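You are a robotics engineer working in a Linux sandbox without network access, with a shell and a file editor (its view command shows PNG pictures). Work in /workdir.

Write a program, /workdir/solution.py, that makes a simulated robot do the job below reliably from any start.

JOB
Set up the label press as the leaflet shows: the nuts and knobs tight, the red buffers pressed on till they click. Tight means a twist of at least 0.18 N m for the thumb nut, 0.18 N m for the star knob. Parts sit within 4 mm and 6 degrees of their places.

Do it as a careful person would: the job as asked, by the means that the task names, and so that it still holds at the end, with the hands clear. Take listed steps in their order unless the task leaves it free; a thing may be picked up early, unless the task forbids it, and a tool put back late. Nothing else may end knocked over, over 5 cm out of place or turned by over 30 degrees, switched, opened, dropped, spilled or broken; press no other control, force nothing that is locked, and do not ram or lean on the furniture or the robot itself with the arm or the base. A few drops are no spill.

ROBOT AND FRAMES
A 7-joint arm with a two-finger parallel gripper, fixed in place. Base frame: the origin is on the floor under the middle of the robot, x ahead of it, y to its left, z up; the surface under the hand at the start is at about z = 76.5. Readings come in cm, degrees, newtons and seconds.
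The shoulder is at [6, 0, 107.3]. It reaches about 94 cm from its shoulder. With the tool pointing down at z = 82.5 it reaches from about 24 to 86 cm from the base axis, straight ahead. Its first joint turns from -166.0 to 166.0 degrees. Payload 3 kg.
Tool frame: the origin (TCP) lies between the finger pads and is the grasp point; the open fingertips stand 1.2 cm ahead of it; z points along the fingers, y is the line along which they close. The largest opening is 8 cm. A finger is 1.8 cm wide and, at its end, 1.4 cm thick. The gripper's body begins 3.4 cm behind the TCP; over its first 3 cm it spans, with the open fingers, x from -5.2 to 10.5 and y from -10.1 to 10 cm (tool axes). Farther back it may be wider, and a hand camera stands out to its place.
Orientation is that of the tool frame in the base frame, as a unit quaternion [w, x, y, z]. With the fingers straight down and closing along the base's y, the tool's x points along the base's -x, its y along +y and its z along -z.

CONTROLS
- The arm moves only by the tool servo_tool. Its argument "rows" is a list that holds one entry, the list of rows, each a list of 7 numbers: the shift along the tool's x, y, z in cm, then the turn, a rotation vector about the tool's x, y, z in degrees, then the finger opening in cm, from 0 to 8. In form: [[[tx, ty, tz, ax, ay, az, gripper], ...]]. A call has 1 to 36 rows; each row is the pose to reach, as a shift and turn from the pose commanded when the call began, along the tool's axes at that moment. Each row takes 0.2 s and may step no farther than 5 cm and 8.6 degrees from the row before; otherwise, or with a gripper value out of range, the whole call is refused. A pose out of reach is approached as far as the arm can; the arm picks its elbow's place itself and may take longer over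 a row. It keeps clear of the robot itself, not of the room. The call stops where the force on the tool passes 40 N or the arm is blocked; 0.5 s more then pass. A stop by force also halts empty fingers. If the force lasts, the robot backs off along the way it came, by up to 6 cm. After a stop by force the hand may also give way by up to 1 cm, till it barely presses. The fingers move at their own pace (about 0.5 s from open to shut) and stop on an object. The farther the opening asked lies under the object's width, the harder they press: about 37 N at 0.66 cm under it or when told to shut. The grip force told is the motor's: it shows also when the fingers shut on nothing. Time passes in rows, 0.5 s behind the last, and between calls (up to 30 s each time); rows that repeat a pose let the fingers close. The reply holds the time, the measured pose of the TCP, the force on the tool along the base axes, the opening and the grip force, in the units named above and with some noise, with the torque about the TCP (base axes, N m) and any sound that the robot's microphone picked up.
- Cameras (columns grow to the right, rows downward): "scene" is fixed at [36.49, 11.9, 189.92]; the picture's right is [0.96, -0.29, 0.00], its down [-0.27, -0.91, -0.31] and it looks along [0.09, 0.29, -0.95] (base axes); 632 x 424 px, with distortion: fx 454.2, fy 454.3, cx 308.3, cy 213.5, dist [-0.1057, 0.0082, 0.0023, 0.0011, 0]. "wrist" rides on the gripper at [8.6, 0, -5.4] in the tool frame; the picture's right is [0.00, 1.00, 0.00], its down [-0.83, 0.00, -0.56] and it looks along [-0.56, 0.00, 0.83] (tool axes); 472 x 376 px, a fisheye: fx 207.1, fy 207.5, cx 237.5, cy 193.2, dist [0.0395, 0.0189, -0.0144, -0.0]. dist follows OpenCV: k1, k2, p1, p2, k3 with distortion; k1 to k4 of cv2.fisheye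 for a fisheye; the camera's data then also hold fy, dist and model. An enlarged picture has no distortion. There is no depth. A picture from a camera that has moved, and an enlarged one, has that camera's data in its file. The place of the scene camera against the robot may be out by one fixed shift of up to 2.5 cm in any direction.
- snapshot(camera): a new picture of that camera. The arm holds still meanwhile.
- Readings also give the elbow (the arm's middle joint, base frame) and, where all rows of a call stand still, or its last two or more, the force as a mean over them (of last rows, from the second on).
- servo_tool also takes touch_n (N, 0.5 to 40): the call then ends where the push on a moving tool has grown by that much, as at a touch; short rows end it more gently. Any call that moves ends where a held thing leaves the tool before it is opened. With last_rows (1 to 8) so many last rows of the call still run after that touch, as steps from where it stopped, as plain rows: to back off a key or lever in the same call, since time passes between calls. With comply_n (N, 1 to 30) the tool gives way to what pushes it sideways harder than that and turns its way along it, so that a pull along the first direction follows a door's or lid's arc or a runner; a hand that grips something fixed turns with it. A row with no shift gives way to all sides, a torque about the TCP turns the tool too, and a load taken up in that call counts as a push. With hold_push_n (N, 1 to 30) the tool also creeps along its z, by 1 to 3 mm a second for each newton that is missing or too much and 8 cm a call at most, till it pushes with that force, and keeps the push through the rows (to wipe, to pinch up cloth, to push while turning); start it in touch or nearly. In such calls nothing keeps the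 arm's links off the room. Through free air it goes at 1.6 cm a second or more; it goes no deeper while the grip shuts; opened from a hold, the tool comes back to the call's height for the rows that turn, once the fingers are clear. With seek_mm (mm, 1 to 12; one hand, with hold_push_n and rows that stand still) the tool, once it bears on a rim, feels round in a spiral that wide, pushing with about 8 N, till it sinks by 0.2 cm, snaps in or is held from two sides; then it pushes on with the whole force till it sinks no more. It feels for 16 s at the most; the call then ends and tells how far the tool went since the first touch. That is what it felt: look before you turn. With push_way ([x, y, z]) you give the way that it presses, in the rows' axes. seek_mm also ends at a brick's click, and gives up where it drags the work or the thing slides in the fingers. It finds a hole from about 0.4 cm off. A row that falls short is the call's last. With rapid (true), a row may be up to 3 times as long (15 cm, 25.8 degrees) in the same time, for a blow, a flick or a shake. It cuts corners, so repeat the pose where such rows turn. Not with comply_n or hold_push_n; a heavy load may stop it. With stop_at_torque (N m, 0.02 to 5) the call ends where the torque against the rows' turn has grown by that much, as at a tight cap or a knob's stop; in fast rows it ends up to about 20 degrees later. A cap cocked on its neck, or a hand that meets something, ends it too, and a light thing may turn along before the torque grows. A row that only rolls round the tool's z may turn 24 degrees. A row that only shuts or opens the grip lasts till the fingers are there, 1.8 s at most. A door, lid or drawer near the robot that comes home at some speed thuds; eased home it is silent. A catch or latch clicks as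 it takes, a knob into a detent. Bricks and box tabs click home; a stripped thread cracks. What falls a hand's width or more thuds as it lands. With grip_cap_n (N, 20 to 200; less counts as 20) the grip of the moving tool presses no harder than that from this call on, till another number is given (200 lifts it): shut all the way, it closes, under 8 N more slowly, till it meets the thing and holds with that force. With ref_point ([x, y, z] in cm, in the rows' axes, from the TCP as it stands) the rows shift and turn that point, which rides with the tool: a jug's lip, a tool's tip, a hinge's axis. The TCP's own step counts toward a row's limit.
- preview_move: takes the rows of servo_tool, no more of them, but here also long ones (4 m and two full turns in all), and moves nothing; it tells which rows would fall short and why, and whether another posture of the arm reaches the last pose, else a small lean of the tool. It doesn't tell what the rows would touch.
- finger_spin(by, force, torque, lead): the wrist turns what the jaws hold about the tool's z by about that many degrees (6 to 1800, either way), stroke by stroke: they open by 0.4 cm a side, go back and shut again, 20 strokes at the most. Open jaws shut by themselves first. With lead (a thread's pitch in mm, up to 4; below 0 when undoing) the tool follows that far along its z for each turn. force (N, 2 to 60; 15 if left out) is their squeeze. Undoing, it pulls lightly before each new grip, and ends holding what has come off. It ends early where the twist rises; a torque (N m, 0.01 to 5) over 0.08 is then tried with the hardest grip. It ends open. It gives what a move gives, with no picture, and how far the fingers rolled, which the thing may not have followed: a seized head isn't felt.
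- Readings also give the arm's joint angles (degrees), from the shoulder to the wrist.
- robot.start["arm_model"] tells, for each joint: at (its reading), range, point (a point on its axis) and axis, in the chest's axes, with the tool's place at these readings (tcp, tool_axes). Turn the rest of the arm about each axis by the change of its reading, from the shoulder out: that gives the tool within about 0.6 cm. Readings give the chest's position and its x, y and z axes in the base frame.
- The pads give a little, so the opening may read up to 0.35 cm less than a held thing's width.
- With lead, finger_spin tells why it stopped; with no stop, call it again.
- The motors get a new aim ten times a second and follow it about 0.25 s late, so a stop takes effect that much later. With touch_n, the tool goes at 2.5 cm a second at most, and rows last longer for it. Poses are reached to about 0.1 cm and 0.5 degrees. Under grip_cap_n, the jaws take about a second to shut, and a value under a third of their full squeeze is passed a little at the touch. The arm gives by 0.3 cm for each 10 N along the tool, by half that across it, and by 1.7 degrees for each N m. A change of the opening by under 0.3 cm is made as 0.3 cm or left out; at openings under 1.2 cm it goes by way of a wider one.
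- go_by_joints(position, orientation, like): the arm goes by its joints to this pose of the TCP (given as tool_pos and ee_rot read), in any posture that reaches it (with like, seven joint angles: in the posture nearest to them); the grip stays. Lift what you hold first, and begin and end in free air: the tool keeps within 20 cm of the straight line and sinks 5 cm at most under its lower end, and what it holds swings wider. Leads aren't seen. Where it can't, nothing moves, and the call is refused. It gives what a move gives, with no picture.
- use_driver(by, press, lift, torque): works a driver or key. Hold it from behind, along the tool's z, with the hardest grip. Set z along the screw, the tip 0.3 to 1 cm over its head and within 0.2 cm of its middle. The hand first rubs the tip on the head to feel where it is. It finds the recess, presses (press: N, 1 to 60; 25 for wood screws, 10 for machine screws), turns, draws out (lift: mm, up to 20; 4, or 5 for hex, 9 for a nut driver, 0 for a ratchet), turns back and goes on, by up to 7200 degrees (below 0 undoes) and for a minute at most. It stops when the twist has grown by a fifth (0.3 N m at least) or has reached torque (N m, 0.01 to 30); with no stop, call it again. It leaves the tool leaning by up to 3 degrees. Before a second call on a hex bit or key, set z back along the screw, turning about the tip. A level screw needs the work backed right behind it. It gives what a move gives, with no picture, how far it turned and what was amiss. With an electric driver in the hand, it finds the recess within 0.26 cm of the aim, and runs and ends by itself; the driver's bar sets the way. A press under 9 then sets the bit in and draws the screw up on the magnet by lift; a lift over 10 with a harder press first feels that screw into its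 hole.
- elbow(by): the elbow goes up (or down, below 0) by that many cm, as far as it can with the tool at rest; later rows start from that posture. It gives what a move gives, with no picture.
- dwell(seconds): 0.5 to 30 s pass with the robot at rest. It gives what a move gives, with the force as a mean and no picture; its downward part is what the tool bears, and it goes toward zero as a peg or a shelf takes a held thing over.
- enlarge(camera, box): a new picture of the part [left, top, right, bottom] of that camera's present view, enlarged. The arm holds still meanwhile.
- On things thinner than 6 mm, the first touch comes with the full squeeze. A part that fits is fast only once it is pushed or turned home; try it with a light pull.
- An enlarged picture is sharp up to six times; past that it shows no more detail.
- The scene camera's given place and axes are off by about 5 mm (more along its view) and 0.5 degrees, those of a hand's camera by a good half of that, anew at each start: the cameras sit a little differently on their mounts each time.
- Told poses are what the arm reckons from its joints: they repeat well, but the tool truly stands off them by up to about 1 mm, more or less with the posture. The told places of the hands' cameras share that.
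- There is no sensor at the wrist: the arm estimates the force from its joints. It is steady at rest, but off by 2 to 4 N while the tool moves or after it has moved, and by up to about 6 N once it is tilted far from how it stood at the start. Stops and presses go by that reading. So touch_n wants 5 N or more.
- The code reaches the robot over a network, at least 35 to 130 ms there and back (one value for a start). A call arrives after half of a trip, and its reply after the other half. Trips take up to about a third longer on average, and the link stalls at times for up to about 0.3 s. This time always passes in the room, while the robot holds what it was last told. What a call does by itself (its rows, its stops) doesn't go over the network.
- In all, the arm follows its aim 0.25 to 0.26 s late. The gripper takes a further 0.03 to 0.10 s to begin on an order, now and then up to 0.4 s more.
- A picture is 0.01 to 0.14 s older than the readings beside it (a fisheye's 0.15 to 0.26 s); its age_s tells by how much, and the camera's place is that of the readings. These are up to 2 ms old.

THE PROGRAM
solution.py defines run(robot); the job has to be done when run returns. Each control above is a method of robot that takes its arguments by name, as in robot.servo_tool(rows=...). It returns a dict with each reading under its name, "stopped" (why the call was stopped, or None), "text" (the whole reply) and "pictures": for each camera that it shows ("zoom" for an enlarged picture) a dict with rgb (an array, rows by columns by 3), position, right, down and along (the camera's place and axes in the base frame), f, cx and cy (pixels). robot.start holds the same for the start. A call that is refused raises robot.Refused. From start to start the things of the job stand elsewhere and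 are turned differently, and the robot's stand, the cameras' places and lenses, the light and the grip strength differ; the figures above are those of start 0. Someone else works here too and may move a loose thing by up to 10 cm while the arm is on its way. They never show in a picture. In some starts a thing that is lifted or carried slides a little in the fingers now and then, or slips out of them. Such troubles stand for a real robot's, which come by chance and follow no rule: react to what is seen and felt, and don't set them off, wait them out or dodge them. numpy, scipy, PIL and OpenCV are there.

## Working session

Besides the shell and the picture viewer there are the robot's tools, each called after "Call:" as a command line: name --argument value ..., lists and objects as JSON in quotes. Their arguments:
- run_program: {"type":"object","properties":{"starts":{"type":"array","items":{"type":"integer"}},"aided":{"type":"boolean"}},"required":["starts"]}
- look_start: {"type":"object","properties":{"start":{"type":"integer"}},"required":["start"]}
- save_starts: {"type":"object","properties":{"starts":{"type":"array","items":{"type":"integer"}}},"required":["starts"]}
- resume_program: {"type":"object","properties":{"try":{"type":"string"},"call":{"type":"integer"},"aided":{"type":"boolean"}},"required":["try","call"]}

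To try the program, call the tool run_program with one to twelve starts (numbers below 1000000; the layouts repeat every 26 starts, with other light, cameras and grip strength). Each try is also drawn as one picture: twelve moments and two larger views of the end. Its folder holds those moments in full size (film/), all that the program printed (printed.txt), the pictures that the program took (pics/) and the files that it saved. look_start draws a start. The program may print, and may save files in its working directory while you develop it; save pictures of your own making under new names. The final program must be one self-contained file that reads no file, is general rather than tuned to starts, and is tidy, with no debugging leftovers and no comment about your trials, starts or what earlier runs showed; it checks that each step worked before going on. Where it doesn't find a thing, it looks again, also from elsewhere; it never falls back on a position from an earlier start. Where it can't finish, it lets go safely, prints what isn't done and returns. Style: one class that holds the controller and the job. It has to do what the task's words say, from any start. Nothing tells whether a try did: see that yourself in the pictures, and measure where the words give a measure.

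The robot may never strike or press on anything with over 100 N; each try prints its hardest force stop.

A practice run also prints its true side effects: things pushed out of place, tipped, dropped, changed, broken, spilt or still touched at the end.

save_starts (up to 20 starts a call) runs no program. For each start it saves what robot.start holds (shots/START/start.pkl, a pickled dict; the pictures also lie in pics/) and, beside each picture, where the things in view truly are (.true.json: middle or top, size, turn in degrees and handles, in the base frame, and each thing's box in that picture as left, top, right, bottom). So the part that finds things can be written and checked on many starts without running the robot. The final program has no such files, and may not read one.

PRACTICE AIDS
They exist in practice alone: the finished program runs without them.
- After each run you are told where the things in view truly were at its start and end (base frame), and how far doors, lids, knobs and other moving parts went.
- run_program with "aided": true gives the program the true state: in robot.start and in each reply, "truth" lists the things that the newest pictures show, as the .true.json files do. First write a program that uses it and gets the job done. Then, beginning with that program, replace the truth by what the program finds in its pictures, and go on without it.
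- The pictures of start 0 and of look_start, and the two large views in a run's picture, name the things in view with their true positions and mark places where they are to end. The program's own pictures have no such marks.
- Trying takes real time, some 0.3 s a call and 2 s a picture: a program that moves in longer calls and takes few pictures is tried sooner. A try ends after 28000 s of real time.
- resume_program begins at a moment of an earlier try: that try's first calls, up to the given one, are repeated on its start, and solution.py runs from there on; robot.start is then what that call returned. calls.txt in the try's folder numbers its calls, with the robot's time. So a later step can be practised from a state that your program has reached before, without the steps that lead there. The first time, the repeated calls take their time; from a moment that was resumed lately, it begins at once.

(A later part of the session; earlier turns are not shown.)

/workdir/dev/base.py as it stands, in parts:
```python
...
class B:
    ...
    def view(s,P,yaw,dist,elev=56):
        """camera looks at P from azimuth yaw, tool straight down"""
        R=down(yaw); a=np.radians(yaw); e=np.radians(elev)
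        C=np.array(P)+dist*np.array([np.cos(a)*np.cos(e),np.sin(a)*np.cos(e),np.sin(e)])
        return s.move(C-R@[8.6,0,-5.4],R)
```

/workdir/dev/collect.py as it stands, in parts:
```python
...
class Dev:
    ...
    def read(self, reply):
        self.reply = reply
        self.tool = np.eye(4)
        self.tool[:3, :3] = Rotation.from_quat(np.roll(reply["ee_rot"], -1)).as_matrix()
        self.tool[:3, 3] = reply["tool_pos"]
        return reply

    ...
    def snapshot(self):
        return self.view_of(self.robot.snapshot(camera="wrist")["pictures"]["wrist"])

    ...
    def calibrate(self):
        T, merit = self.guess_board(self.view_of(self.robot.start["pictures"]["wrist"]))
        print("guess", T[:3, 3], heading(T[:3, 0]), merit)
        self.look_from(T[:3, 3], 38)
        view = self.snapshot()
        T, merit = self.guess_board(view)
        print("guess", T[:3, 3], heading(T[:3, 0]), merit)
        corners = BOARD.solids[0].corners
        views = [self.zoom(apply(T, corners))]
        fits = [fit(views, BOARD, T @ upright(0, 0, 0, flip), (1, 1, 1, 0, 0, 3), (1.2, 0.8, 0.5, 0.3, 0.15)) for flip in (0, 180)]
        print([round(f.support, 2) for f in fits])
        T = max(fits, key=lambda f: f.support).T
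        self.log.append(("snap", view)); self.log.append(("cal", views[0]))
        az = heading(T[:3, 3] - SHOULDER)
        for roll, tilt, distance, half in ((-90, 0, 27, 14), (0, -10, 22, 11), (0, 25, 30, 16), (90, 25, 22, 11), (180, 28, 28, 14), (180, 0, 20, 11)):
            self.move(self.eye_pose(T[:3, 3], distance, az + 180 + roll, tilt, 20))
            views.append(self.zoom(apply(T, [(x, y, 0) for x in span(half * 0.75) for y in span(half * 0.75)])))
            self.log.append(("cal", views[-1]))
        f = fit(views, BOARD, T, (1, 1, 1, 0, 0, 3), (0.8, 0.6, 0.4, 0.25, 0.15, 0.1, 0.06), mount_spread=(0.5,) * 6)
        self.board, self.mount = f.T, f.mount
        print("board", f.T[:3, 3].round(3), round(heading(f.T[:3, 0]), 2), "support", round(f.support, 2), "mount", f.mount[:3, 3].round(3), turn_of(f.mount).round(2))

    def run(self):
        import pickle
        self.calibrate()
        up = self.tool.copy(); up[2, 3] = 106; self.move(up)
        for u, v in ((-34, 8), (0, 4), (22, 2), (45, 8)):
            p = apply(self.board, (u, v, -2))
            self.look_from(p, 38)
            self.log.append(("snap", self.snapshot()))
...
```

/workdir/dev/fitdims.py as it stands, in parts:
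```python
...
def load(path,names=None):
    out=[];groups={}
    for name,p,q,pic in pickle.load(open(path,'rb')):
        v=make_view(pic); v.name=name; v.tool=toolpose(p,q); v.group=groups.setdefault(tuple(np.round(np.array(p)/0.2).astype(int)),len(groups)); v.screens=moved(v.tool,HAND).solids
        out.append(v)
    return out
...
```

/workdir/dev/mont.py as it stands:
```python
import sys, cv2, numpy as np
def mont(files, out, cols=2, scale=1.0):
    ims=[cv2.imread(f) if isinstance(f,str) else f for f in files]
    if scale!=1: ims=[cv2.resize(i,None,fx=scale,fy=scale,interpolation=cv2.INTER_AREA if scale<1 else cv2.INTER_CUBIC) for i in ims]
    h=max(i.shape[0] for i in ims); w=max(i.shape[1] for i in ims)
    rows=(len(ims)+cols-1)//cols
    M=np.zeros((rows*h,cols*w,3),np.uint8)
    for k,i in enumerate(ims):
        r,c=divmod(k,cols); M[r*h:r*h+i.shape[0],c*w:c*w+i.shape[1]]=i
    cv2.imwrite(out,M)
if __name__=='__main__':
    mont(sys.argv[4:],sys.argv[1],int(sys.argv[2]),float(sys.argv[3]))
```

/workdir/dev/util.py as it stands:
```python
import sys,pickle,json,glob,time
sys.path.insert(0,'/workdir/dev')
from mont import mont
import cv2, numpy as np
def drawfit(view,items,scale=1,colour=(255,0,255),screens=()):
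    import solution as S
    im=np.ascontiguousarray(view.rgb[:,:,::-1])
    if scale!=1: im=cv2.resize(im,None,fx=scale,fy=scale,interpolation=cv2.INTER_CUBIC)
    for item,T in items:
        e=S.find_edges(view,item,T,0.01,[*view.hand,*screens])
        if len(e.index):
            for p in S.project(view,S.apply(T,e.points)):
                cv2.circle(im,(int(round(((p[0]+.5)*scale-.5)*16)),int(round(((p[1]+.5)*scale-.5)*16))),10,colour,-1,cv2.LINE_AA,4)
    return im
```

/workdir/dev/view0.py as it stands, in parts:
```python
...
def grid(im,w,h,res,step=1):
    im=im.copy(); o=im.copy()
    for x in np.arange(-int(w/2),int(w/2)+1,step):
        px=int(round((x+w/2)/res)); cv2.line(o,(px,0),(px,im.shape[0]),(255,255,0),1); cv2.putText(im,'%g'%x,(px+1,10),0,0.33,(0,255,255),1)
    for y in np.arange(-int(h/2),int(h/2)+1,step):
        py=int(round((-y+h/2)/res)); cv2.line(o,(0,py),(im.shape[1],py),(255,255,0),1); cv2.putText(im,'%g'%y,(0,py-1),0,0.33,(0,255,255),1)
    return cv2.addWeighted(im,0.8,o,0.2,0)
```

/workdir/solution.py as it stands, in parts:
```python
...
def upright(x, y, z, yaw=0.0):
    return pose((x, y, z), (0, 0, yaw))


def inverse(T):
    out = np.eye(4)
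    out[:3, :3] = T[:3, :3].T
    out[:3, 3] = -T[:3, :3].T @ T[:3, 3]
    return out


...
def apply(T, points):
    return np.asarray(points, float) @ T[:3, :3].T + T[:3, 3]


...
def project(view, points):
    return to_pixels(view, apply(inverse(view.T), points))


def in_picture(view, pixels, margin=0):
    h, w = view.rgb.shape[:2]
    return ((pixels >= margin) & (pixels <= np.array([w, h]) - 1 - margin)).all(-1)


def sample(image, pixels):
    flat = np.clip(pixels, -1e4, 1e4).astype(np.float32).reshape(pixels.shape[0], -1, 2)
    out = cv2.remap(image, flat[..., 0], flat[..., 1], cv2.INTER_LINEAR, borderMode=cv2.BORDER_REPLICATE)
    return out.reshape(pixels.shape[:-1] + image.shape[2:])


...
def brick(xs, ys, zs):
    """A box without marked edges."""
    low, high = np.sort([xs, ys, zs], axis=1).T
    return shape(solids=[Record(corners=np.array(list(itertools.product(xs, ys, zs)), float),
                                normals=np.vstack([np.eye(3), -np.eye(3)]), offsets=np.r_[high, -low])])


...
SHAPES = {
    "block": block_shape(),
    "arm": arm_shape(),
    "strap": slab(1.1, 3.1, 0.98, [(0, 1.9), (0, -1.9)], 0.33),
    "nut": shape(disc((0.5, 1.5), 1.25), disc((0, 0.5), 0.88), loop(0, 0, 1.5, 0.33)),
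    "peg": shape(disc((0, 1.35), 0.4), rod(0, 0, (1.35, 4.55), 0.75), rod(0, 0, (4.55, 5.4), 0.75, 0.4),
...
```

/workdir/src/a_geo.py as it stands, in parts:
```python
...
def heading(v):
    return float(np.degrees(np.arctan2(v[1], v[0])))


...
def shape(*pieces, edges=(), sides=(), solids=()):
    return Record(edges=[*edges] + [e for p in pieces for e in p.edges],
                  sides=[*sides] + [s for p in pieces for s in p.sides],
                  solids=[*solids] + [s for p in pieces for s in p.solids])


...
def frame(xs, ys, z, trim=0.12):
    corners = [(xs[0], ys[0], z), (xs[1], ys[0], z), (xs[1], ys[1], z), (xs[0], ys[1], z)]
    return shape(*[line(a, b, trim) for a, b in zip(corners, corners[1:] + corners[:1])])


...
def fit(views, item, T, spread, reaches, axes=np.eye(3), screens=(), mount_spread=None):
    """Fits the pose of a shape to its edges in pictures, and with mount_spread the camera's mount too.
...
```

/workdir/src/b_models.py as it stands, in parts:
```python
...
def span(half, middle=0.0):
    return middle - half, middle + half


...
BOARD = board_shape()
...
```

View /workdir/dev/m1.png

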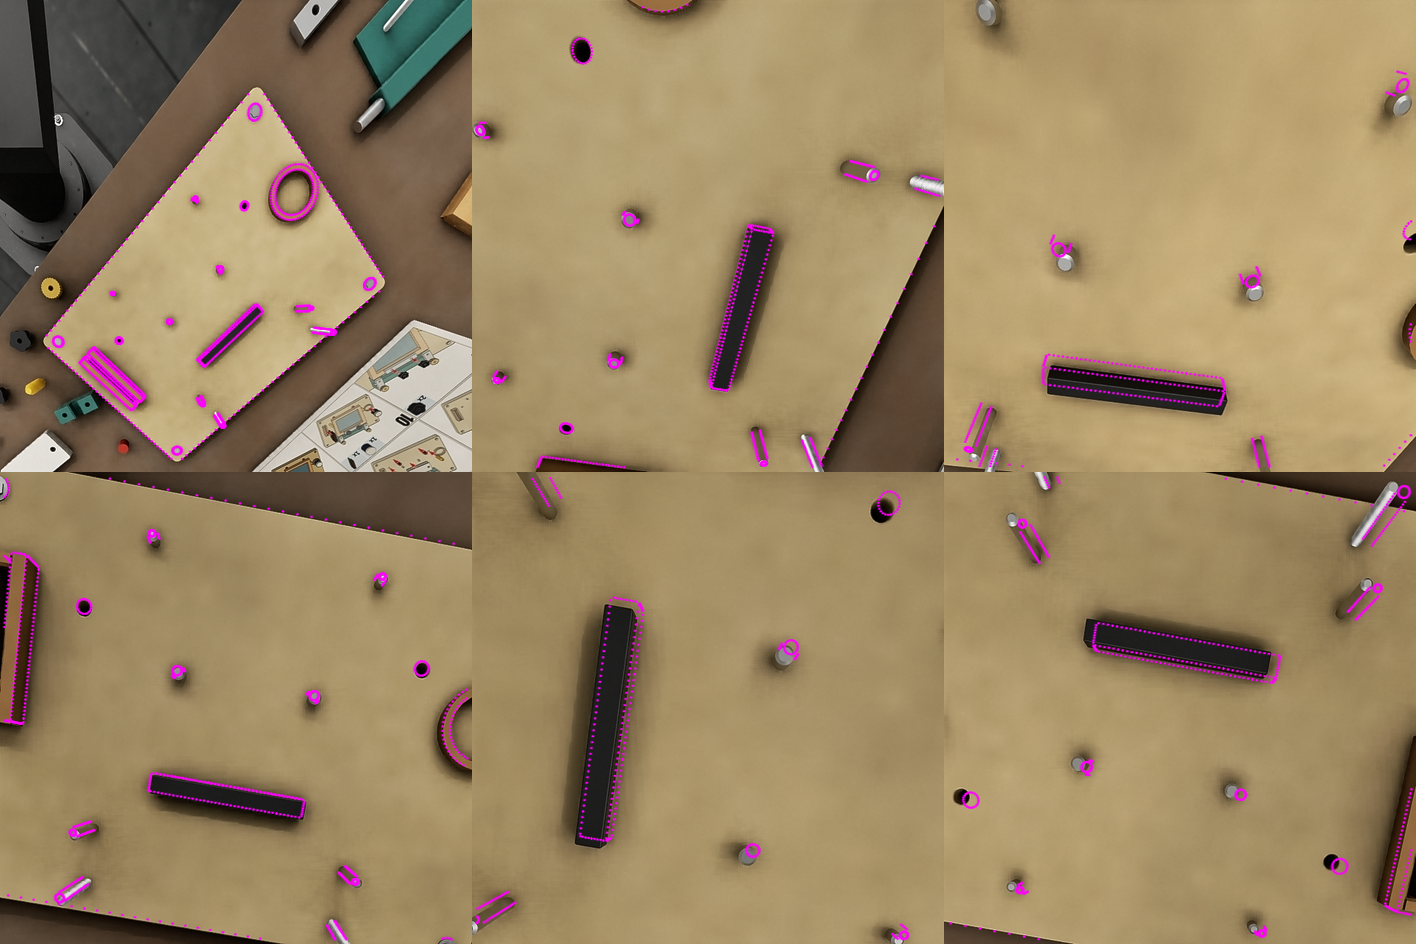

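View /workdir/dev/m2.png

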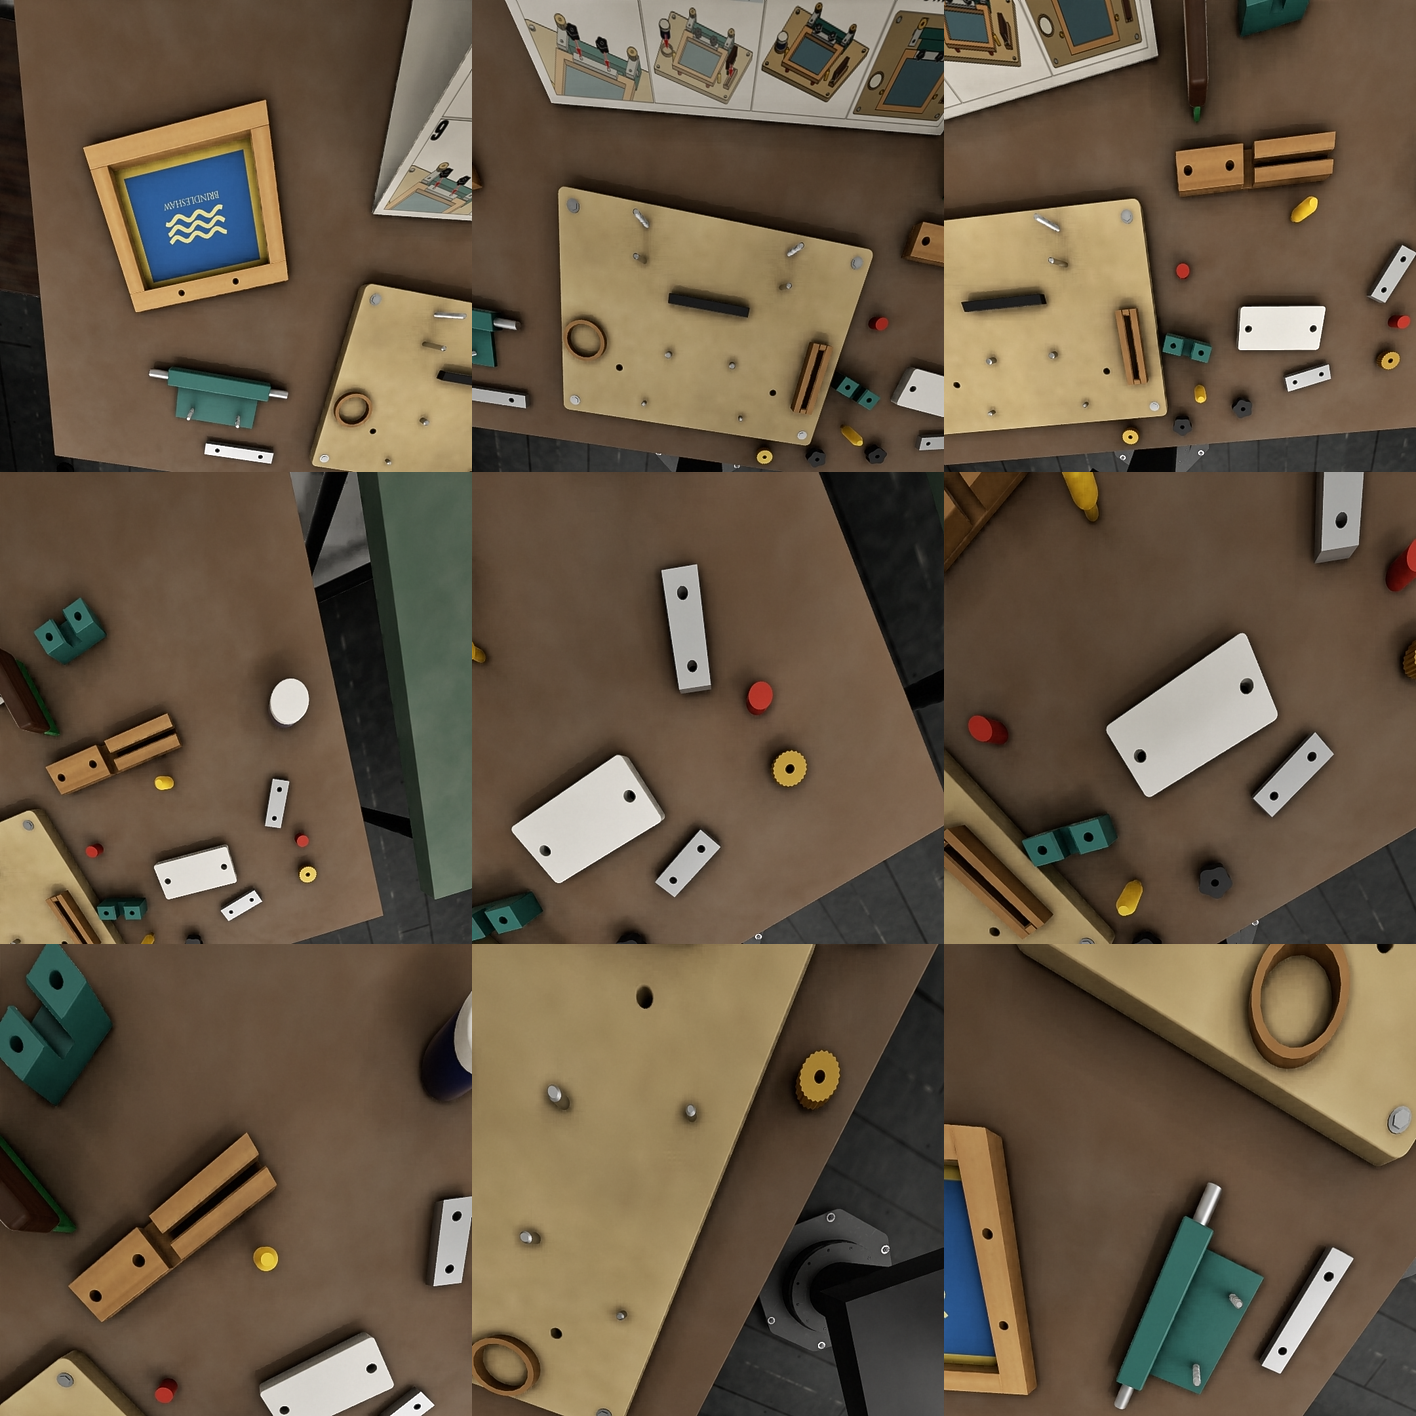

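```bash
cd /workdir; python3 - <<'EOF'
s=open('dev/collect.py').read()
s=s.replace('''            self.log.append(("cal", views[-1]))
        f = fit(views, BOARD, T, (1, 1, 1, 0, 0, 3), (0.8, 0.6, 0.4, 0.25, 0.15, 0.1, 0.06), mount_spread=(0.5,) * 6)
        self.board, self.mount = f.T, f.mount
''','''            self.log.append(("cal", views[-1]))
            wides.append(self.snapshot())
            self.log.append(("calwide", wides[-1]))
        rim = shape(frame(span(18.46), span(13.46), 0, 1.2))
        f = fit(wides, rim, T, (1, 1, 1, 0, 0, 3), (1.8, 1.4, 1.0, 0.7, 0.5, 0.3), mount_spread=(0.5,) * 6)
        for v in views: v.T = v.T @ f.mount
        print("rim", f.T[:3, 3].round(3), f.support)
        self.mount = f.mount
        f = fit(views + wides, BOARD, f.T, (1, 1, 1, 0, 0, 3), (0.3, 0.2, 0.15, 0.1, 0.06), mount_spread=(0.5,) * 6)
        self.board, self.mount = f.T, self.mount @ f.mount
        f.mount = self.mount
''').replace('''        az = heading(T''','''        wides = [view]
        az = heading(T''').replace('''print("guess"''','''0 and print("guess"''')
s=s.replace("half * 0.75","half")
open('dev/collect.py','w').write(s)
EOF
cat src/a_geo.py src/b_models.py dev/collect.py > solution.py
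```

```text
(no output)
```

Call:
run_program --starts '[3,5,6,8,9,12,15]'

```text
start 3: the program ran to its end; ended at 47 s after 49 calls; force stops 0; side effects: none; picture: runs/010_start3/film.png
truly, at the start (base frame, cm): bearing block middle [46.0, 16.7, 76.0], turned 180.0 degrees; bearing strap middle [52.3, 22.7, 75.0], turned 132.0 degrees; guide peg middle [61.9, 43.6, 77.2], turned -113.0 degrees; bearing block middle [49.6, 8.4, 76.0], turned -72.0 degrees; bearing strap middle [80.0, 31.8, 75.0], turned -106.0 degrees; guide peg middle [45.0, 61.2, 77.2], turned 10.0 degrees; hinge arm middle [5.1, 65.4, 76.4], turned -44.0 degrees; label platen middle [61.3, 27.3, 75.3], turned -41.0 degrees; label screen middle [27.1, 81.4, 75.3], turned 71.0 degrees; screen clamp middle [-1.8, 58.0, 75.0], turned -15.0 degrees; label squeegee middle [69.8, 2.4, 77.2], turned -156.0 degrees; sealed ink pot middle [66.4, 16.0, 76.6], turned 74.0 degrees; thumb nut middle [53.1, 49.4, 75.2], turned -59.0 degrees; rubber buffer middle [39.5, 13.8, 75.4], turned 7.0 degrees; thumb nut middle [43.2, 22.1, 75.2], turned 137.0 degrees; rubber buffer middle [74.8, 44.4, 75.4], turned -163.0 degrees
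truly, at the end (base frame, cm): guide peg middle [61.9, 43.6, 77.2], turned -113.0 degrees; bearing strap middle [80.0, 31.8, 75.0], turned -106.0 degrees; guide peg middle [45.0, 61.2, 77.2], turned 10.0 degrees; hinge arm middle [5.1, 65.4, 76.4], turned -44.0 degrees; label platen middle [61.3, 27.3, 75.3], turned -41.0 degrees; label screen middle [27.1, 81.4, 75.3], turned 71.0 degrees; screen clamp middle [-1.8, 58.0, 75.0], turned -15.0 degrees; label squeegee middle [69.8, 2.4, 77.2], turned -156.0 degrees; sealed ink pot middle [66.4, 16.0, 76.6], turned 74.0 degrees; thumb nut middle [53.1, 49.4, 75.2], turned -59.0 degrees; rubber buffer middle [74.8, 44.4, 75.4], turned -163.0 degrees; star knob middle [35.6, 17.5, 75.4], turned 41.0 degrees; star knob middle [30.8, 24.0, 75.4], turned -116.0 degrees
[np.float32(0.24), np.float32(0.79)]
rim [34.822 41.719 76.435] 0.9897567
board [34.825 41.716 76.443] -44.88 support 0.82 mount [-0.048  0.041 -0.15 ] [ 0.01  0.24 -0.63]

start 5: the program ran to its end; ended at 44 s after 49 calls; force stops 0; side effects: none; picture: runs/010_start5/film.png
truly, at the start (base frame, cm): bearing block middle [66.6, 17.5, 76.0], turned 5.0 degrees; bearing strap middle [57.6, 8.7, 75.0], turned -69.0 degrees; guide peg middle [76.6, 36.1, 77.2], turned -144.0 degrees; bearing block middle [92.6, 11.2, 76.0], turned 11.0 degrees; bearing strap middle [90.0, 1.5, 75.0], turned 58.0 degrees; guide peg middle [72.5, 39.8, 77.2], turned 73.0 degrees; hinge arm middle [25.9, 55.9, 76.4], turned 146.0 degrees; label platen middle [74.6, 20.2, 75.3], turned -45.0 degrees; label screen middle [34.8, 71.8, 75.3], turned -50.0 degrees; screen clamp middle [10.0, 54.2, 75.0], turned -16.0 degrees; label squeegee middle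 [67.4, 38.5, 77.2], turned 141.0 degrees; sealed ink pot middle [88.3, 31.8, 76.6], turned -179.0 degrees; thumb nut middle [69.7, 1.8, 75.2], turned 140.0 degrees; rubber buffer middle [75.3, 11.8, 75.4], turned -30.0 degrees; thumb nut middle [42.6, 17.3, 75.2], turned -67.0 degrees; rubber buffer middle [61.4, 14.2, 75.4], turned 35.0 degrees
truly, at the end (base frame, cm): bearing block middle [66.6, 17.5, 76.0], turned 5.0 degrees; bearing strap middle [57.6, 8.7, 75.0], turned -69.0 degrees; guide peg middle [76.6, 36.1, 77.2], turned -144.0 degrees; bearing block middle [92.6, 11.2, 76.0], turned 11.0 degrees; bearing strap middle [90.0, 1.5, 75.0], turned 58.0 degrees; guide peg middle [72.5, 39.8, 77.2], turned 73.0 degrees; hinge arm middle [25.9, 55.9, 76.4], turned 146.0 degrees; label platen middle [74.6, 20.2, 75.3], turned -45.0 degrees; label screen middle [34.8, 71.8, 75.3], turned -50.0 degrees; screen clamp middle [10.0, 54.2, 75.0], turned -16.0 degrees; label squeegee middle [67.4, 38.5, 77.2], turned 141.0 degrees; sealed ink pot middle [88.3, 31.8, 76.6], turned -179.0 degrees; thumb nut middle [69.7, 1.8, 75.2], turned 140.0 degrees; rubber buffer middle [75.3, 11.8, 75.4], turned -30.0 degrees; thumb nut middle [42.6, 17.3, 75.2], turned -67.0 degrees; rubber buffer middle [61.4, 14.2, 75.4], turned 35.0 degrees
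[np.float32(0.21), np.float32(0.74)]
rim [48.885 34.664 76.414] 0.99080265
board [48.881 34.658 76.384] -45.4 support 0.77 mount [ 0.128 -0.242  0.122] [-0.18  0.04  0.3 ]

start 6: the program ran to its end; ended at 45 s after 49 calls; force stops 0; side effects: none; picture: runs/010_start6/film.png
truly, at the start (base frame, cm): bearing block middle [66.4, -8.5, 76.0], turned 91.0 degrees; bearing strap middle [80.4, 28.1, 75.0], turned 152.0 degrees; guide peg middle [62.7, 40.6, 77.2], turned -126.0 degrees; bearing block middle [88.6, 32.7, 76.0], turned 131.0 degrees; bearing strap middle [57.4, 3.0, 75.0], turned 77.0 degrees; guide peg middle [77.2, 14.5, 77.2], turned 142.0 degrees; hinge arm middle [16.0, 53.8, 76.4], turned -40.0 degrees; label platen middle [66.0, 17.7, 75.3], turned -86.0 degrees; label screen middle [26.4, 69.6, 75.3], turned -37.0 degrees; screen clamp middle [2.3, 52.5, 75.0], turned -70.0 degrees; label squeegee middle [77.4, 0.9, 77.2], turned -123.0 degrees; sealed ink pot middle [71.4, 8.6, 76.6], turned -58.0 degrees; thumb nut middle [85.9, 21.7, 75.2], turned 155.0 degrees; rubber buffer middle [54.0, 10.6, 75.4], turned 164.0 degrees; thumb nut middle [64.7, 35.6, 75.2], turned 139.0 degrees; rubber buffer middle [66.0, 2.8, 75.4], turned 3.0 degrees
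truly, at the end (base frame, cm): bearing block middle [66.4, -8.5, 76.0], turned 91.0 degrees; bearing strap middle [80.4, 28.1, 75.0], turned 152.0 degrees; guide peg middle [62.7, 40.6, 77.2], turned -126.0 degrees; bearing block middle [88.6, 32.7, 76.0], turned 131.0 degrees; bearing strap middle [57.4, 3.0, 75.0], turned 77.0 degrees; guide peg middle [77.2, 14.5, 77.2], turned 142.0 degrees; hinge arm middle [16.0, 53.8, 76.4], turned -40.0 degrees; label platen middle [66.0, 17.7, 75.3], turned -86.0 degrees; label screen middle [26.4, 69.6, 75.3], turned -37.0 degrees; screen clamp middle [2.3, 52.5, 75.0], turned -70.0 degrees; label squeegee middle [77.4, 0.9, 77.2], turned -123.0 degrees; sealed ink pot middle [71.4, 8.6, 76.6], turned -58.0 degrees; thumb nut middle [85.9, 21.7, 75.2], turned 155.0 degrees; rubber buffer middle [54.0, 10.6, 75.4], turned 164.0 degrees; thumb nut middle [64.7, 35.6, 75.2], turned 139.0 degrees; rubber buffer middle [66.0, 2.8, 75.4], turned 3.0 degrees
[np.float32(0.25), np.float32(0.8)]
rim [41.65  34.559 76.387] 0.9943131
board [41.648 34.565 76.338] -44.99 support 0.83 mount [0.062 0.244 0.424] [-0.03  0.05  0.05]

start 8: the program ran to its end; ended at 48 s after 49 calls; force stops 0; side effects: none; picture: runs/010_start8/film.png
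truly, at the start (base frame, cm): bearing block middle [85.1, 0.2, 76.0], turned -14.0 degrees; bearing strap middle [69.0, 0.5, 75.0], turned -32.0 degrees; guide peg middle [56.0, 52.6, 77.2], turned 154.0 degrees; bearing block middle [63.7, -4.1, 76.0], turned -139.0 degrees; bearing strap middle [75.0, 7.6, 75.0], turned 139.0 degrees; guide peg middle [64.7, 39.3, 77.2], turned -81.0 degrees; hinge arm middle [14.9, 52.9, 76.4], turned -45.0 degrees; label platen middle [67.9, 15.9, 75.3], turned -60.0 degrees; label screen middle [31.9, 64.6, 75.3], turned -60.0 degrees; screen clamp middle [19.9, 30.6, 75.0], turned -51.0 degrees; label squeegee middle [76.1, -2.9, 77.2], turned 94.0 degrees; sealed ink pot middle [92.4, 19.6, 76.6], turned -69.0 degrees; thumb nut middle [60.7, 5.1, 75.2], turned 108.0 degrees; rubber buffer middle [57.7, -4.8, 75.4], turned -102.0 degrees; thumb nut middle [33.5, 20.7, 75.2], turned 144.0 degrees; rubber buffer middle [82.3, 28.9, 75.4], turned 179.0 degrees
truly, at the end (base frame, cm): bearing block middle [85.1, 0.2, 76.0], turned -14.0 degrees; bearing strap middle [69.0, 0.5, 75.0], turned -32.0 degrees; guide peg middle [56.0, 52.6, 77.2], turned 154.0 degrees; bearing block middle [63.7, -4.1, 76.0], turned -139.0 degrees; bearing strap middle [75.0, 7.6, 75.0], turned 139.0 degrees; guide peg middle [64.7, 39.3, 77.2], turned -81.0 degrees; hinge arm middle [14.9, 52.9, 76.4], turned -45.0 degrees; label platen middle [67.9, 15.9, 75.3], turned -60.0 degrees; label screen middle [31.9, 64.6, 75.3], turned -60.0 degrees; screen clamp middle [19.9, 30.6, 75.0], turned -51.0 degrees; label squeegee middle [76.1, -2.9, 77.2], turned 94.0 degrees; sealed ink pot middle [92.4, 19.6, 76.6], turned -69.0 degrees; thumb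 nut middle [60.7, 5.1, 75.2], turned 108.0 degrees; rubber buffer middle [57.7, -4.8, 75.4], turned -102.0 degrees; thumb nut middle [33.5, 20.7, 75.2], turned 144.0 degrees; rubber buffer middle [82.3, 28.9, 75.4], turned 179.0 degrees
[np.float32(0.27), np.float32(0.68)]
rim [45.347 31.204 76.411] 0.9926644
board [45.353 31.195 76.374] -45.45 support 0.8 mount [ 0.314  0.024 -0.196] [-0.12 -0.31  0.34]

start 9: the program ran to its end; ended at 49 s after 49 calls; force stops 0; side effects: none; picture: runs/010_start9/film.png
truly, at the start (base frame, cm): bearing block middle [38.6, 13.7, 76.0], turned -101.0 degrees; bearing strap middle [54.7, 9.3, 75.0], turned 52.0 degrees; guide peg middle [43.7, 55.7, 75.2], turned 137.0 degrees; bearing block middle [63.3, 0.6, 76.0], turned 5.0 degrees; bearing strap middle [67.8, 7.6, 75.0], turned 143.0 degrees; guide peg middle [67.6, 39.5, 77.2], turned 63.0 degrees; hinge arm middle [6.9, 62.5, 76.4], turned -42.0 degrees; label platen middle [58.6, 28.4, 75.3], turned 138.0 degrees; label screen middle [20.1, 71.2, 75.3], turned -43.0 degrees; screen clamp middle [6.4, 51.7, 75.0], turned -41.0 degrees; label squeegee middle [80.6, 20.6, 77.2], turned -12.0 degrees; sealed ink pot middle [61.4, 15.7, 76.6], turned 115.0 degrees; thumb nut middle [67.1, 20.6, 75.2], turned -126.0 degrees; rubber buffer middle [44.2, 9.9, 75.4], turned 37.0 degrees; thumb nut middle [48.5, 6.9, 75.2], turned 169.0 degrees; rubber buffer middle [30.3, 22.4, 75.4], turned -67.0 degrees
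truly, at the end (base frame, cm): bearing block middle [38.6, 13.7, 76.0], turned -101.0 degrees; bearing strap middle [54.7, 9.3, 75.0], turned 52.0 degrees; guide peg middle [43.7, 55.7, 75.2], turned 137.0 degrees; bearing block middle [63.3, 0.6, 76.0], turned 5.0 degrees; bearing strap middle [67.8, 7.6, 75.0], turned 143.0 degrees; guide peg middle [67.6, 39.5, 77.2], turned 63.0 degrees; hinge arm middle [6.9, 62.5, 76.4], turned -42.0 degrees; label platen middle [58.6, 28.4, 75.3], turned 138.0 degrees; label screen middle [20.1, 71.2, 75.3], turned -43.0 degrees; screen clamp middle [6.4, 51.7, 75.0], turned -41.0 degrees; label squeegee middle [80.6, 20.6, 77.2], turned -12.0 degrees; sealed ink pot middle [61.4, 15.7, 76.6], turned 115.0 degrees; thumb nut middle [67.1, 20.6, 75.2], turned -126.0 degrees; rubber buffer middle [44.2, 9.9, 75.4], turned 37.0 degrees; thumb nut middle [48.5, 6.9, 75.2], turned 169.0 degrees; rubber buffer middle [30.3, 22.4, 75.4], turned -67.0 degrees
[np.float32(0.25), np.float32(0.82)]
rim [34.569 41.792 76.434] 0.99415684
board [34.584 41.792 76.396] -44.91 support 0.83 mount [-0.122 -0.143  0.026] [ 0.15  0.29 -0.25]

start 12: the program ran to its end; ended at 51 s after 49 calls; force stops 0; side effects: none; picture: runs/010_start12/film.png
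truly, at the start (base frame, cm): bearing block middle [53.1, 13.7, 76.0], turned 108.0 degrees; bearing strap middle [81.5, 10.1, 75.0], turned 88.0 degrees; guide peg middle [58.6, 51.4, 77.2], turned -17.0 degrees; bearing block middle [42.4, 18.4, 76.0], turned -115.0 degrees; bearing strap middle [79.5, -0.2, 75.0], turned 55.0 degrees; guide peg middle [76.2, 5.5, 77.2], turned 124.0 degrees; hinge arm middle [17.6, 55.5, 76.4], turned -43.0 degrees; label platen middle [69.6, 23.8, 75.3], turned -36.0 degrees; label screen middle [27.0, 78.8, 75.3], turned -15.0 degrees; screen clamp middle [15.3, 44.9, 75.0], turned 145.0 degrees; label squeegee middle [75.9, 17.5, 77.2], turned -141.0 degrees; sealed ink pot middle [88.4, 34.3, 76.6], turned 155.0 degrees; thumb nut middle [70.8, 37.7, 75.2], turned -22.0 degrees; rubber buffer middle [61.0, 13.8, 75.4], turned -43.0 degrees; thumb nut middle [65.2, 0.7, 75.2], turned -79.0 degrees; rubber buffer middle [59.9, 20.5, 75.4], turned -59.0 degrees
truly, at the end (base frame, cm): bearing block middle [53.1, 13.7, 76.0], turned 108.0 degrees; bearing strap middle [81.5, 10.1, 75.0], turned 88.0 degrees; guide peg middle [58.6, 51.4, 77.2], turned -17.0 degrees; bearing block middle [42.4, 18.4, 76.0], turned -115.0 degrees; bearing strap middle [79.5, -0.2, 75.0], turned 55.0 degrees; guide peg middle [76.2, 5.5, 77.2], turned 124.0 degrees; hinge arm middle [17.6, 55.5, 76.4], turned -43.0 degrees; label platen middle [69.6, 23.8, 75.3], turned -36.0 degrees; label screen middle [27.0, 78.8, 75.3], turned -15.0 degrees; screen clamp middle [15.3, 44.9, 75.0], turned 145.0 degrees; label squeegee middle [75.9, 17.5, 77.2], turned -141.0 degrees; sealed ink pot middle [88.4, 34.3, 76.6], turned 155.0 degrees; thumb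 nut middle [70.8, 37.7, 75.2], turned -22.0 degrees; rubber buffer middle [61.0, 13.8, 75.4], turned -43.0 degrees; thumb nut middle [65.2, 0.7, 75.2], turned -79.0 degrees; rubber buffer middle [59.9, 20.5, 75.4], turned -59.0 degrees
[np.float32(0.25), np.float32(0.79)]
rim [45.006 38.245 76.401] 0.9940557
board [45.025 38.25  76.37 ] -45.0 support 0.8 mount [-0.131  0.056 -0.003] [0.18 0.   0.03]

start 15: the program ran to its end; ended at 46 s after 49 calls; force stops 0; side effects: none; picture: runs/010_start15/film.png
truly, at the start (base frame, cm): bearing block middle [82.4, 14.7, 76.0], turned -49.0 degrees; bearing strap middle [56.1, 19.3, 75.0], turned 158.0 degrees; guide peg middle [62.6, 42.1, 77.2], turned -89.0 degrees; bearing block middle [57.9, -5.2, 76.0], turned -120.0 degrees; bearing strap middle [65.0, 5.2, 75.0], turned 61.0 degrees; guide peg middle [68.0, 39.1, 77.2], turned -126.0 degrees; hinge arm middle [11.9, 59.5, 76.4], turned -53.0 degrees; label platen middle [63.2, 26.2, 75.3], turned -44.0 degrees; label screen middle [28.4, 78.6, 75.3], turned -148.0 degrees; screen clamp middle [4.1, 52.6, 75.0], turned -62.0 degrees; label squeegee middle [84.1, 38.5, 77.2], turned -43.0 degrees; sealed ink pot middle [60.3, 13.4, 76.6], turned -74.0 degrees; thumb nut middle [46.4, 14.3, 75.2], turned -101.0 degrees; rubber buffer middle [52.7, 0.5, 75.4], turned 97.0 degrees; thumb nut middle [72.9, 11.5, 75.2], turned 93.0 degrees; rubber buffer middle [49.3, 4.5, 75.4], turned -6.0 degrees
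truly, at the end (base frame, cm): bearing block middle [82.4, 14.7, 76.0], turned -49.0 degrees; bearing strap middle [56.1, 19.3, 75.0], turned 158.0 degrees; guide peg middle [62.6, 42.1, 77.2], turned -89.0 degrees; bearing block middle [57.9, -5.2, 76.0], turned -120.0 degrees; bearing strap middle [65.0, 5.2, 75.0], turned 61.0 degrees; guide peg middle [68.0, 39.1, 77.2], turned -126.0 degrees; hinge arm middle [11.9, 59.5, 76.4], turned -53.0 degrees; label platen middle [63.2, 26.2, 75.3], turned -44.0 degrees; label screen middle [28.4, 78.6, 75.3], turned -148.0 degrees; screen clamp middle [4.1, 52.6, 75.0], turned -62.0 degrees; label squeegee middle [84.1, 38.5, 77.2], turned -43.0 degrees; sealed ink pot middle [60.3, 13.4, 76.6], turned -74.0 degrees; thumb nut middle [46.4, 14.3, 75.2], turned -101.0 degrees; rubber buffer middle [52.7, 0.5, 75.4], turned 97.0 degrees; thumb nut middle [72.9, 11.5, 75.2], turned 93.0 degrees; rubber buffer middle [49.3, 4.5, 75.4], turned -6.0 degrees
[np.float32(0.25), np.float32(0.67)]
rim [38.038 38.152 76.355] 0.9945934
board [38.043 38.157 76.342] -45.22 support 0.75 mount [ 0.274  0.135 -0.143] [-0.04 -0.2   0.1 ]
```

```bash
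cd /workdir; export OMP_NUM_THREADS=1 OPENBLAS_NUM_THREADS=1; cat >> dev/util.py <<'EOF'
def truth(s):
    import solution as S
    th={}
    for c in ('scene','wrist'):
        for t in json.load(open(f'/workdir/shots/{s%26}/pics/000_{c}.true.json'))['things']: th[(t['name'],tuple(t['centre']))]=t
    out=[]
    for (n,c),t in th.items():
        k=n.split()[-1]
        out.append((k,S.upright(c[0],c[1],74.38,t['yaw']),t))
    return out
def hullmask(view,solids,T):
    import solution as S
    m=np.zeros(view.rgb.shape[:2],np.uint8)
    for s in solids:
        w=S.apply(T,s.corners)
        if S.apply(S.inverse(view.T),w)[:,2].min()<1: continue
        cv2.fillConvexPoly(m,cv2.convexHull((S.project(view,w)*16).astype(np.int32)),1,shift=4)
    return m
EOF
cat > dev/colours.py <<'EOF'
import sys; sys.path.insert(0,'dev')
from util import *
from solution import *
import collections
D=collections.defaultdict(list)
er=lambda m,k=3: cv2.erode(m,np.ones((k,k),np.uint8))>0
for f in sorted(glob.glob('runs/010_start*/log.pkl'))+['runs/009_start0/log.pkl']:
    s=int(f.split('start')[1].split('/')[0]); B,m,log=pickle.load(open(f,'rb')); tr=truth(s)
    meds=[]
    for n,v in log:
        if n not in('survey','close'): continue
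        L=np.log(cv2.GaussianBlur(v.rgb.astype(np.float32),(0,0),0.8)+8)
        tab=hullmask(v,brick((-48,52),(-17,20),(-2.01,-2)).solids,B)
        if not tab.any():
            yy,xx=np.mgrid[:472,:472]; ray=np.stack([(xx-v.c[0])/v.f[0],(yy-v.c[1])/v.f[1],1+0*xx],-1)@v.T[:3,:3].T
            P=v.T[:3,3]+ray*((74.38-v.T[2,3])/ray[...,2:]); q=apply(inverse(B),P); tab=((np.abs(q[...,0]-2)<50)&(np.abs(q[...,1]-1.5)<18.5)).astype(np.uint8)
        bm=hullmask(v,BOARD.solids,B); allm=bm.copy(); ms=[]
        for k,T,t in tr:
            if t['foot_top_z'][1]<77 and k=='peg': continue
            mm=hullmask(v,SHAPES[k].solids,T); allm|=mm; ms.append((k,mm,T))
        tm=er(tab&(1-allm),5)
        if tm.sum()<3000: continue
        ref=np.median(L[tm],0); meds.append([ref[1],ref[0]-ref[1],ref[2]-ref[1]]); L=L-ref
        D['table'].append(L[tm][::20])
        near=er(tab&(1-allm),5)&(cv2.dilate(allm,np.ones((15,15),np.uint8))>0); D['shadow'].append(L[near][::3])
        D['board'].append(L[er(hullmask(v,BOARD.solids[:1],B)&(1-hullmask(v,BOARD.solids[1:],B)),7)][::20])
        for k,mm,T in ms:
            others=sum(m2 for k2,m2,T2 in ms if m2 is not mm)>0
            D[k].append(L[er(mm)&~others])
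    print(s,np.mean(meds,0).round(3),np.std(meds,0).round(3))
import matplotlib; matplotlib.use('Agg'); import matplotlib.pyplot as plt
fig,ax=plt.subplots(6,6,figsize=(18,14)); ax=ax.reshape(-1,2)
for a,(k,l) in zip(ax,D.items()):
    X=np.vstack(l); A,Bb,G=X[:,0]-X[:,1],X[:,2]-X[:,1],X[:,1]
    a[0].hist2d(A,Bb,bins=100,range=[(-1.3,1.3),(-1.6,0.9)],norm=matplotlib.colors.LogNorm()); a[0].set_title(k+' a,b'); a[0].grid()
    a[1].hist2d(A,G,bins=100,range=[(-1.3,1.3),(-2.2,1.4)],norm=matplotlib.colors.LogNorm()); a[1].set_title('a,G'); a[1].grid()
plt.tight_layout(); plt.savefig('dev/m1.png',dpi=85)
pickle.dump(dict(D),open('dev/colours.pkl','wb'))
EOF
python3 dev/colours.py
```

```text
12 [ 4.316  0.125 -0.214] [0.104 0.006 0.009]
15 [ 4.166  0.196 -0.238] [0.113 0.01  0.011]
3 [ 4.293  0.166 -0.23 ] [0.12  0.007 0.009]
5 [ 4.554  0.132 -0.147] [0.115 0.009 0.009]
6 [ 4.277  0.241 -0.295] [0.1   0.007 0.008]
8 [ 4.298  0.177 -0.228] [0.07  0.008 0.009]
9 [ 4.366  0.205 -0.233] [0.061 0.008 0.011]
0 [ 4.362  0.161 -0.158] [0.112 0.009 0.006]Traceback (most recent call last):
  File "/workdir/dev/colours.py", line 31, in <module>
    import matplotlib; matplotlib.use('Agg'); import matplotlib.pyplot as plt
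    ^^^^^^^^^^^^^^^^^
ModuleNotFoundError: No module named 'matplotlib'
```

```bash
cd /workdir; export OMP_NUM_THREADS=1 OPENBLAS_NUM_THREADS=1; python3 - <<'EOF'
s=open('dev/colours.py').read()
i=s.index('import matplotlib')
s=s[:i]+'''
def h2(x,y,rx,ry,t):
    H=np.histogram2d(y,x,bins=110,range=[ry,rx])[0][::-1]
    im=cv2.applyColorMap((255*np.log1p(H)/np.log1p(H.max())).astype(np.uint8),cv2.COLORMAP_INFERNO); im=cv2.resize(im,None,fx=2,fy=2,interpolation=0)
    for g in np.arange(-2,2.1,0.5):
        c=(200,200,200) if g==0 else (70,70,70)
        px=int((g-rx[0])/(rx[1]-rx[0])*220); py=int((ry[1]-g)/(ry[1]-ry[0])*220)
        im[::3,max(px,0):max(px+1,0)]=c; im[max(py,0):max(py+1,0),::3]=c
    cv2.putText(im,t,(3,12),0,0.45,(255,255,255),1); im[-1]=255; im[:,-1]=255; return im
ims=[]
for k,l in D.items():
    X=np.vstack(l); A,Bb,G=X[:,0]-X[:,1],X[:,2]-X[:,1],X[:,1]
    ims+=[h2(A,Bb,(-1.4,1.4),(-1.6,1.2),k+' a,b'),h2(A,G,(-1.4,1.4),(-2.2,1.4),'a,G')]
mont(ims,'dev/m1.png',6)
pickle.dump(dict(D),open('dev/colours.pkl','wb'))
'''
open('dev/colours.py','w').write(s)
EOF
python3 dev/colours.py >/dev/null
```

```text
(no output)
```

View /workdir/dev/m1.png

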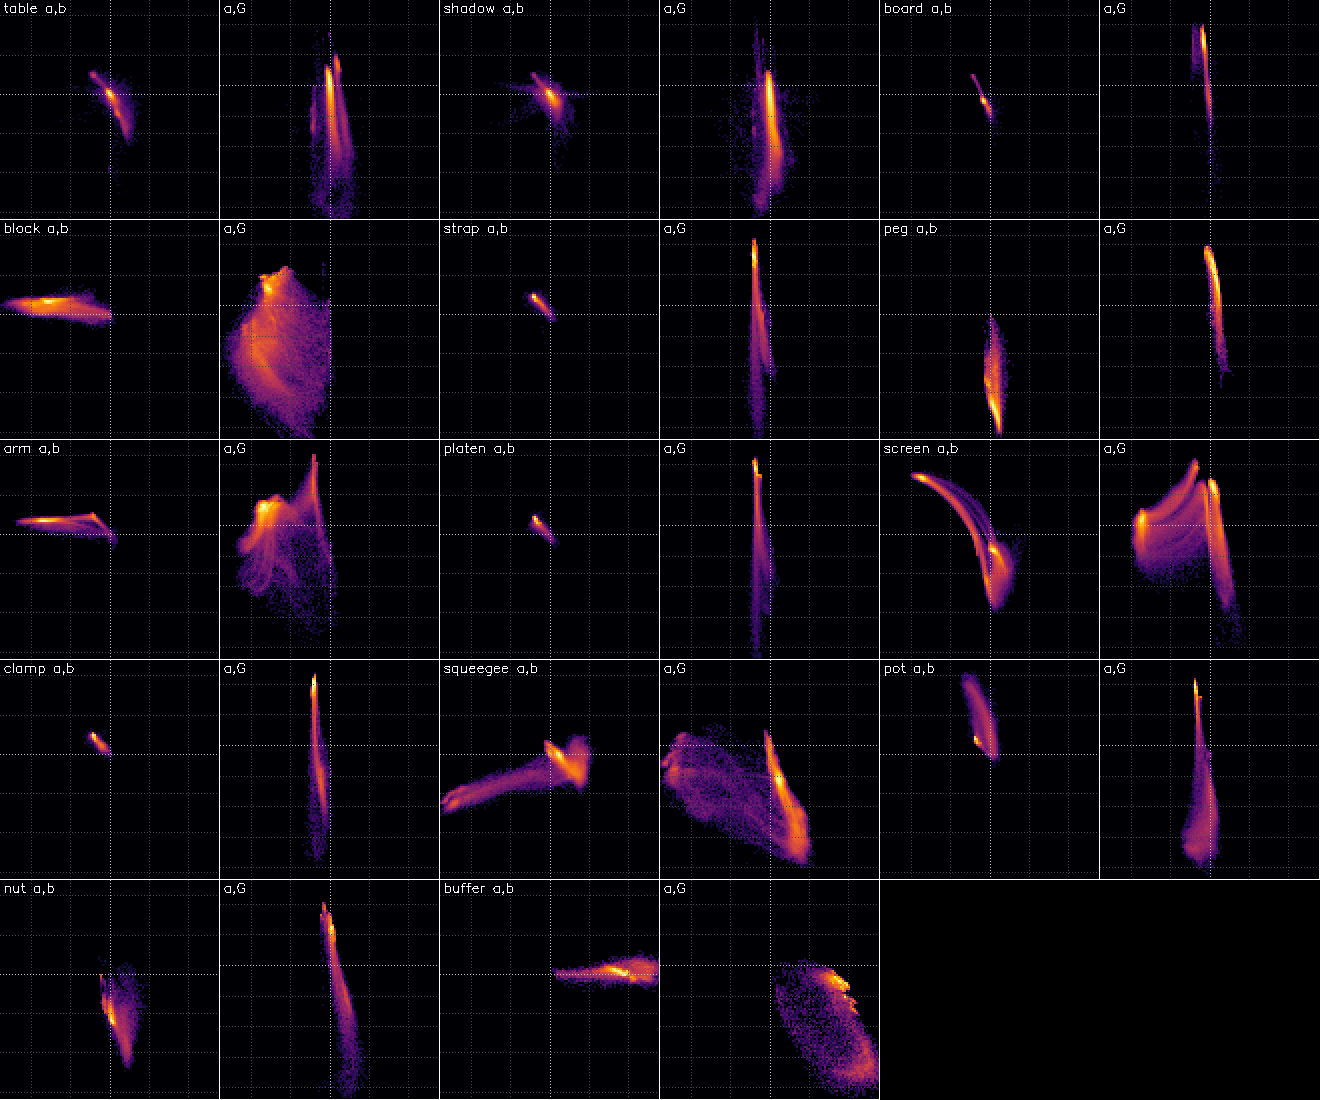

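```bash
cd /workdir; export OMP_NUM_THREADS=1 OPENBLAS_NUM_THREADS=1; python3 - <<'EOF'
import sys; sys.path.insert(0,'dev')
from util import *
from solution import *
import view0
ims=[]
for s in (3,5,6,9,12,15):
    B,m,log=pickle.load(open(f'runs/010_start{s}/log.pkl','rb'))
    vs=[v for n,v in log if n=='snap'][1:5]
    res=0.2; X,Y=np.meshgrid(np.arange(-70,70,res),np.arange(60,-30,-res))
    P=apply(B,np.stack([X,Y,-2+0*X],-1)); best=np.full(X.shape,1e9); im=np.zeros(X.shape+(3,),np.uint8)
    for v in vs:
        px=project(v,P); ok=in_picture(v,px)&(px[...,1]<325); d=np.linalg.norm(P[...,:2]-v.T[:2,3],axis=-1)+1e3*(px[...,1]>225)+1e6*~ok
        im[d<best]=sample(v.rgb,px)[d<best]; best=np.minimum(best,d)
    ims.append(view0.grid(im[:,:,::-1].copy(),140,90,res,10))
mont(ims,'dev/m1.png',2)
EOF
```

```text
(no output)
```

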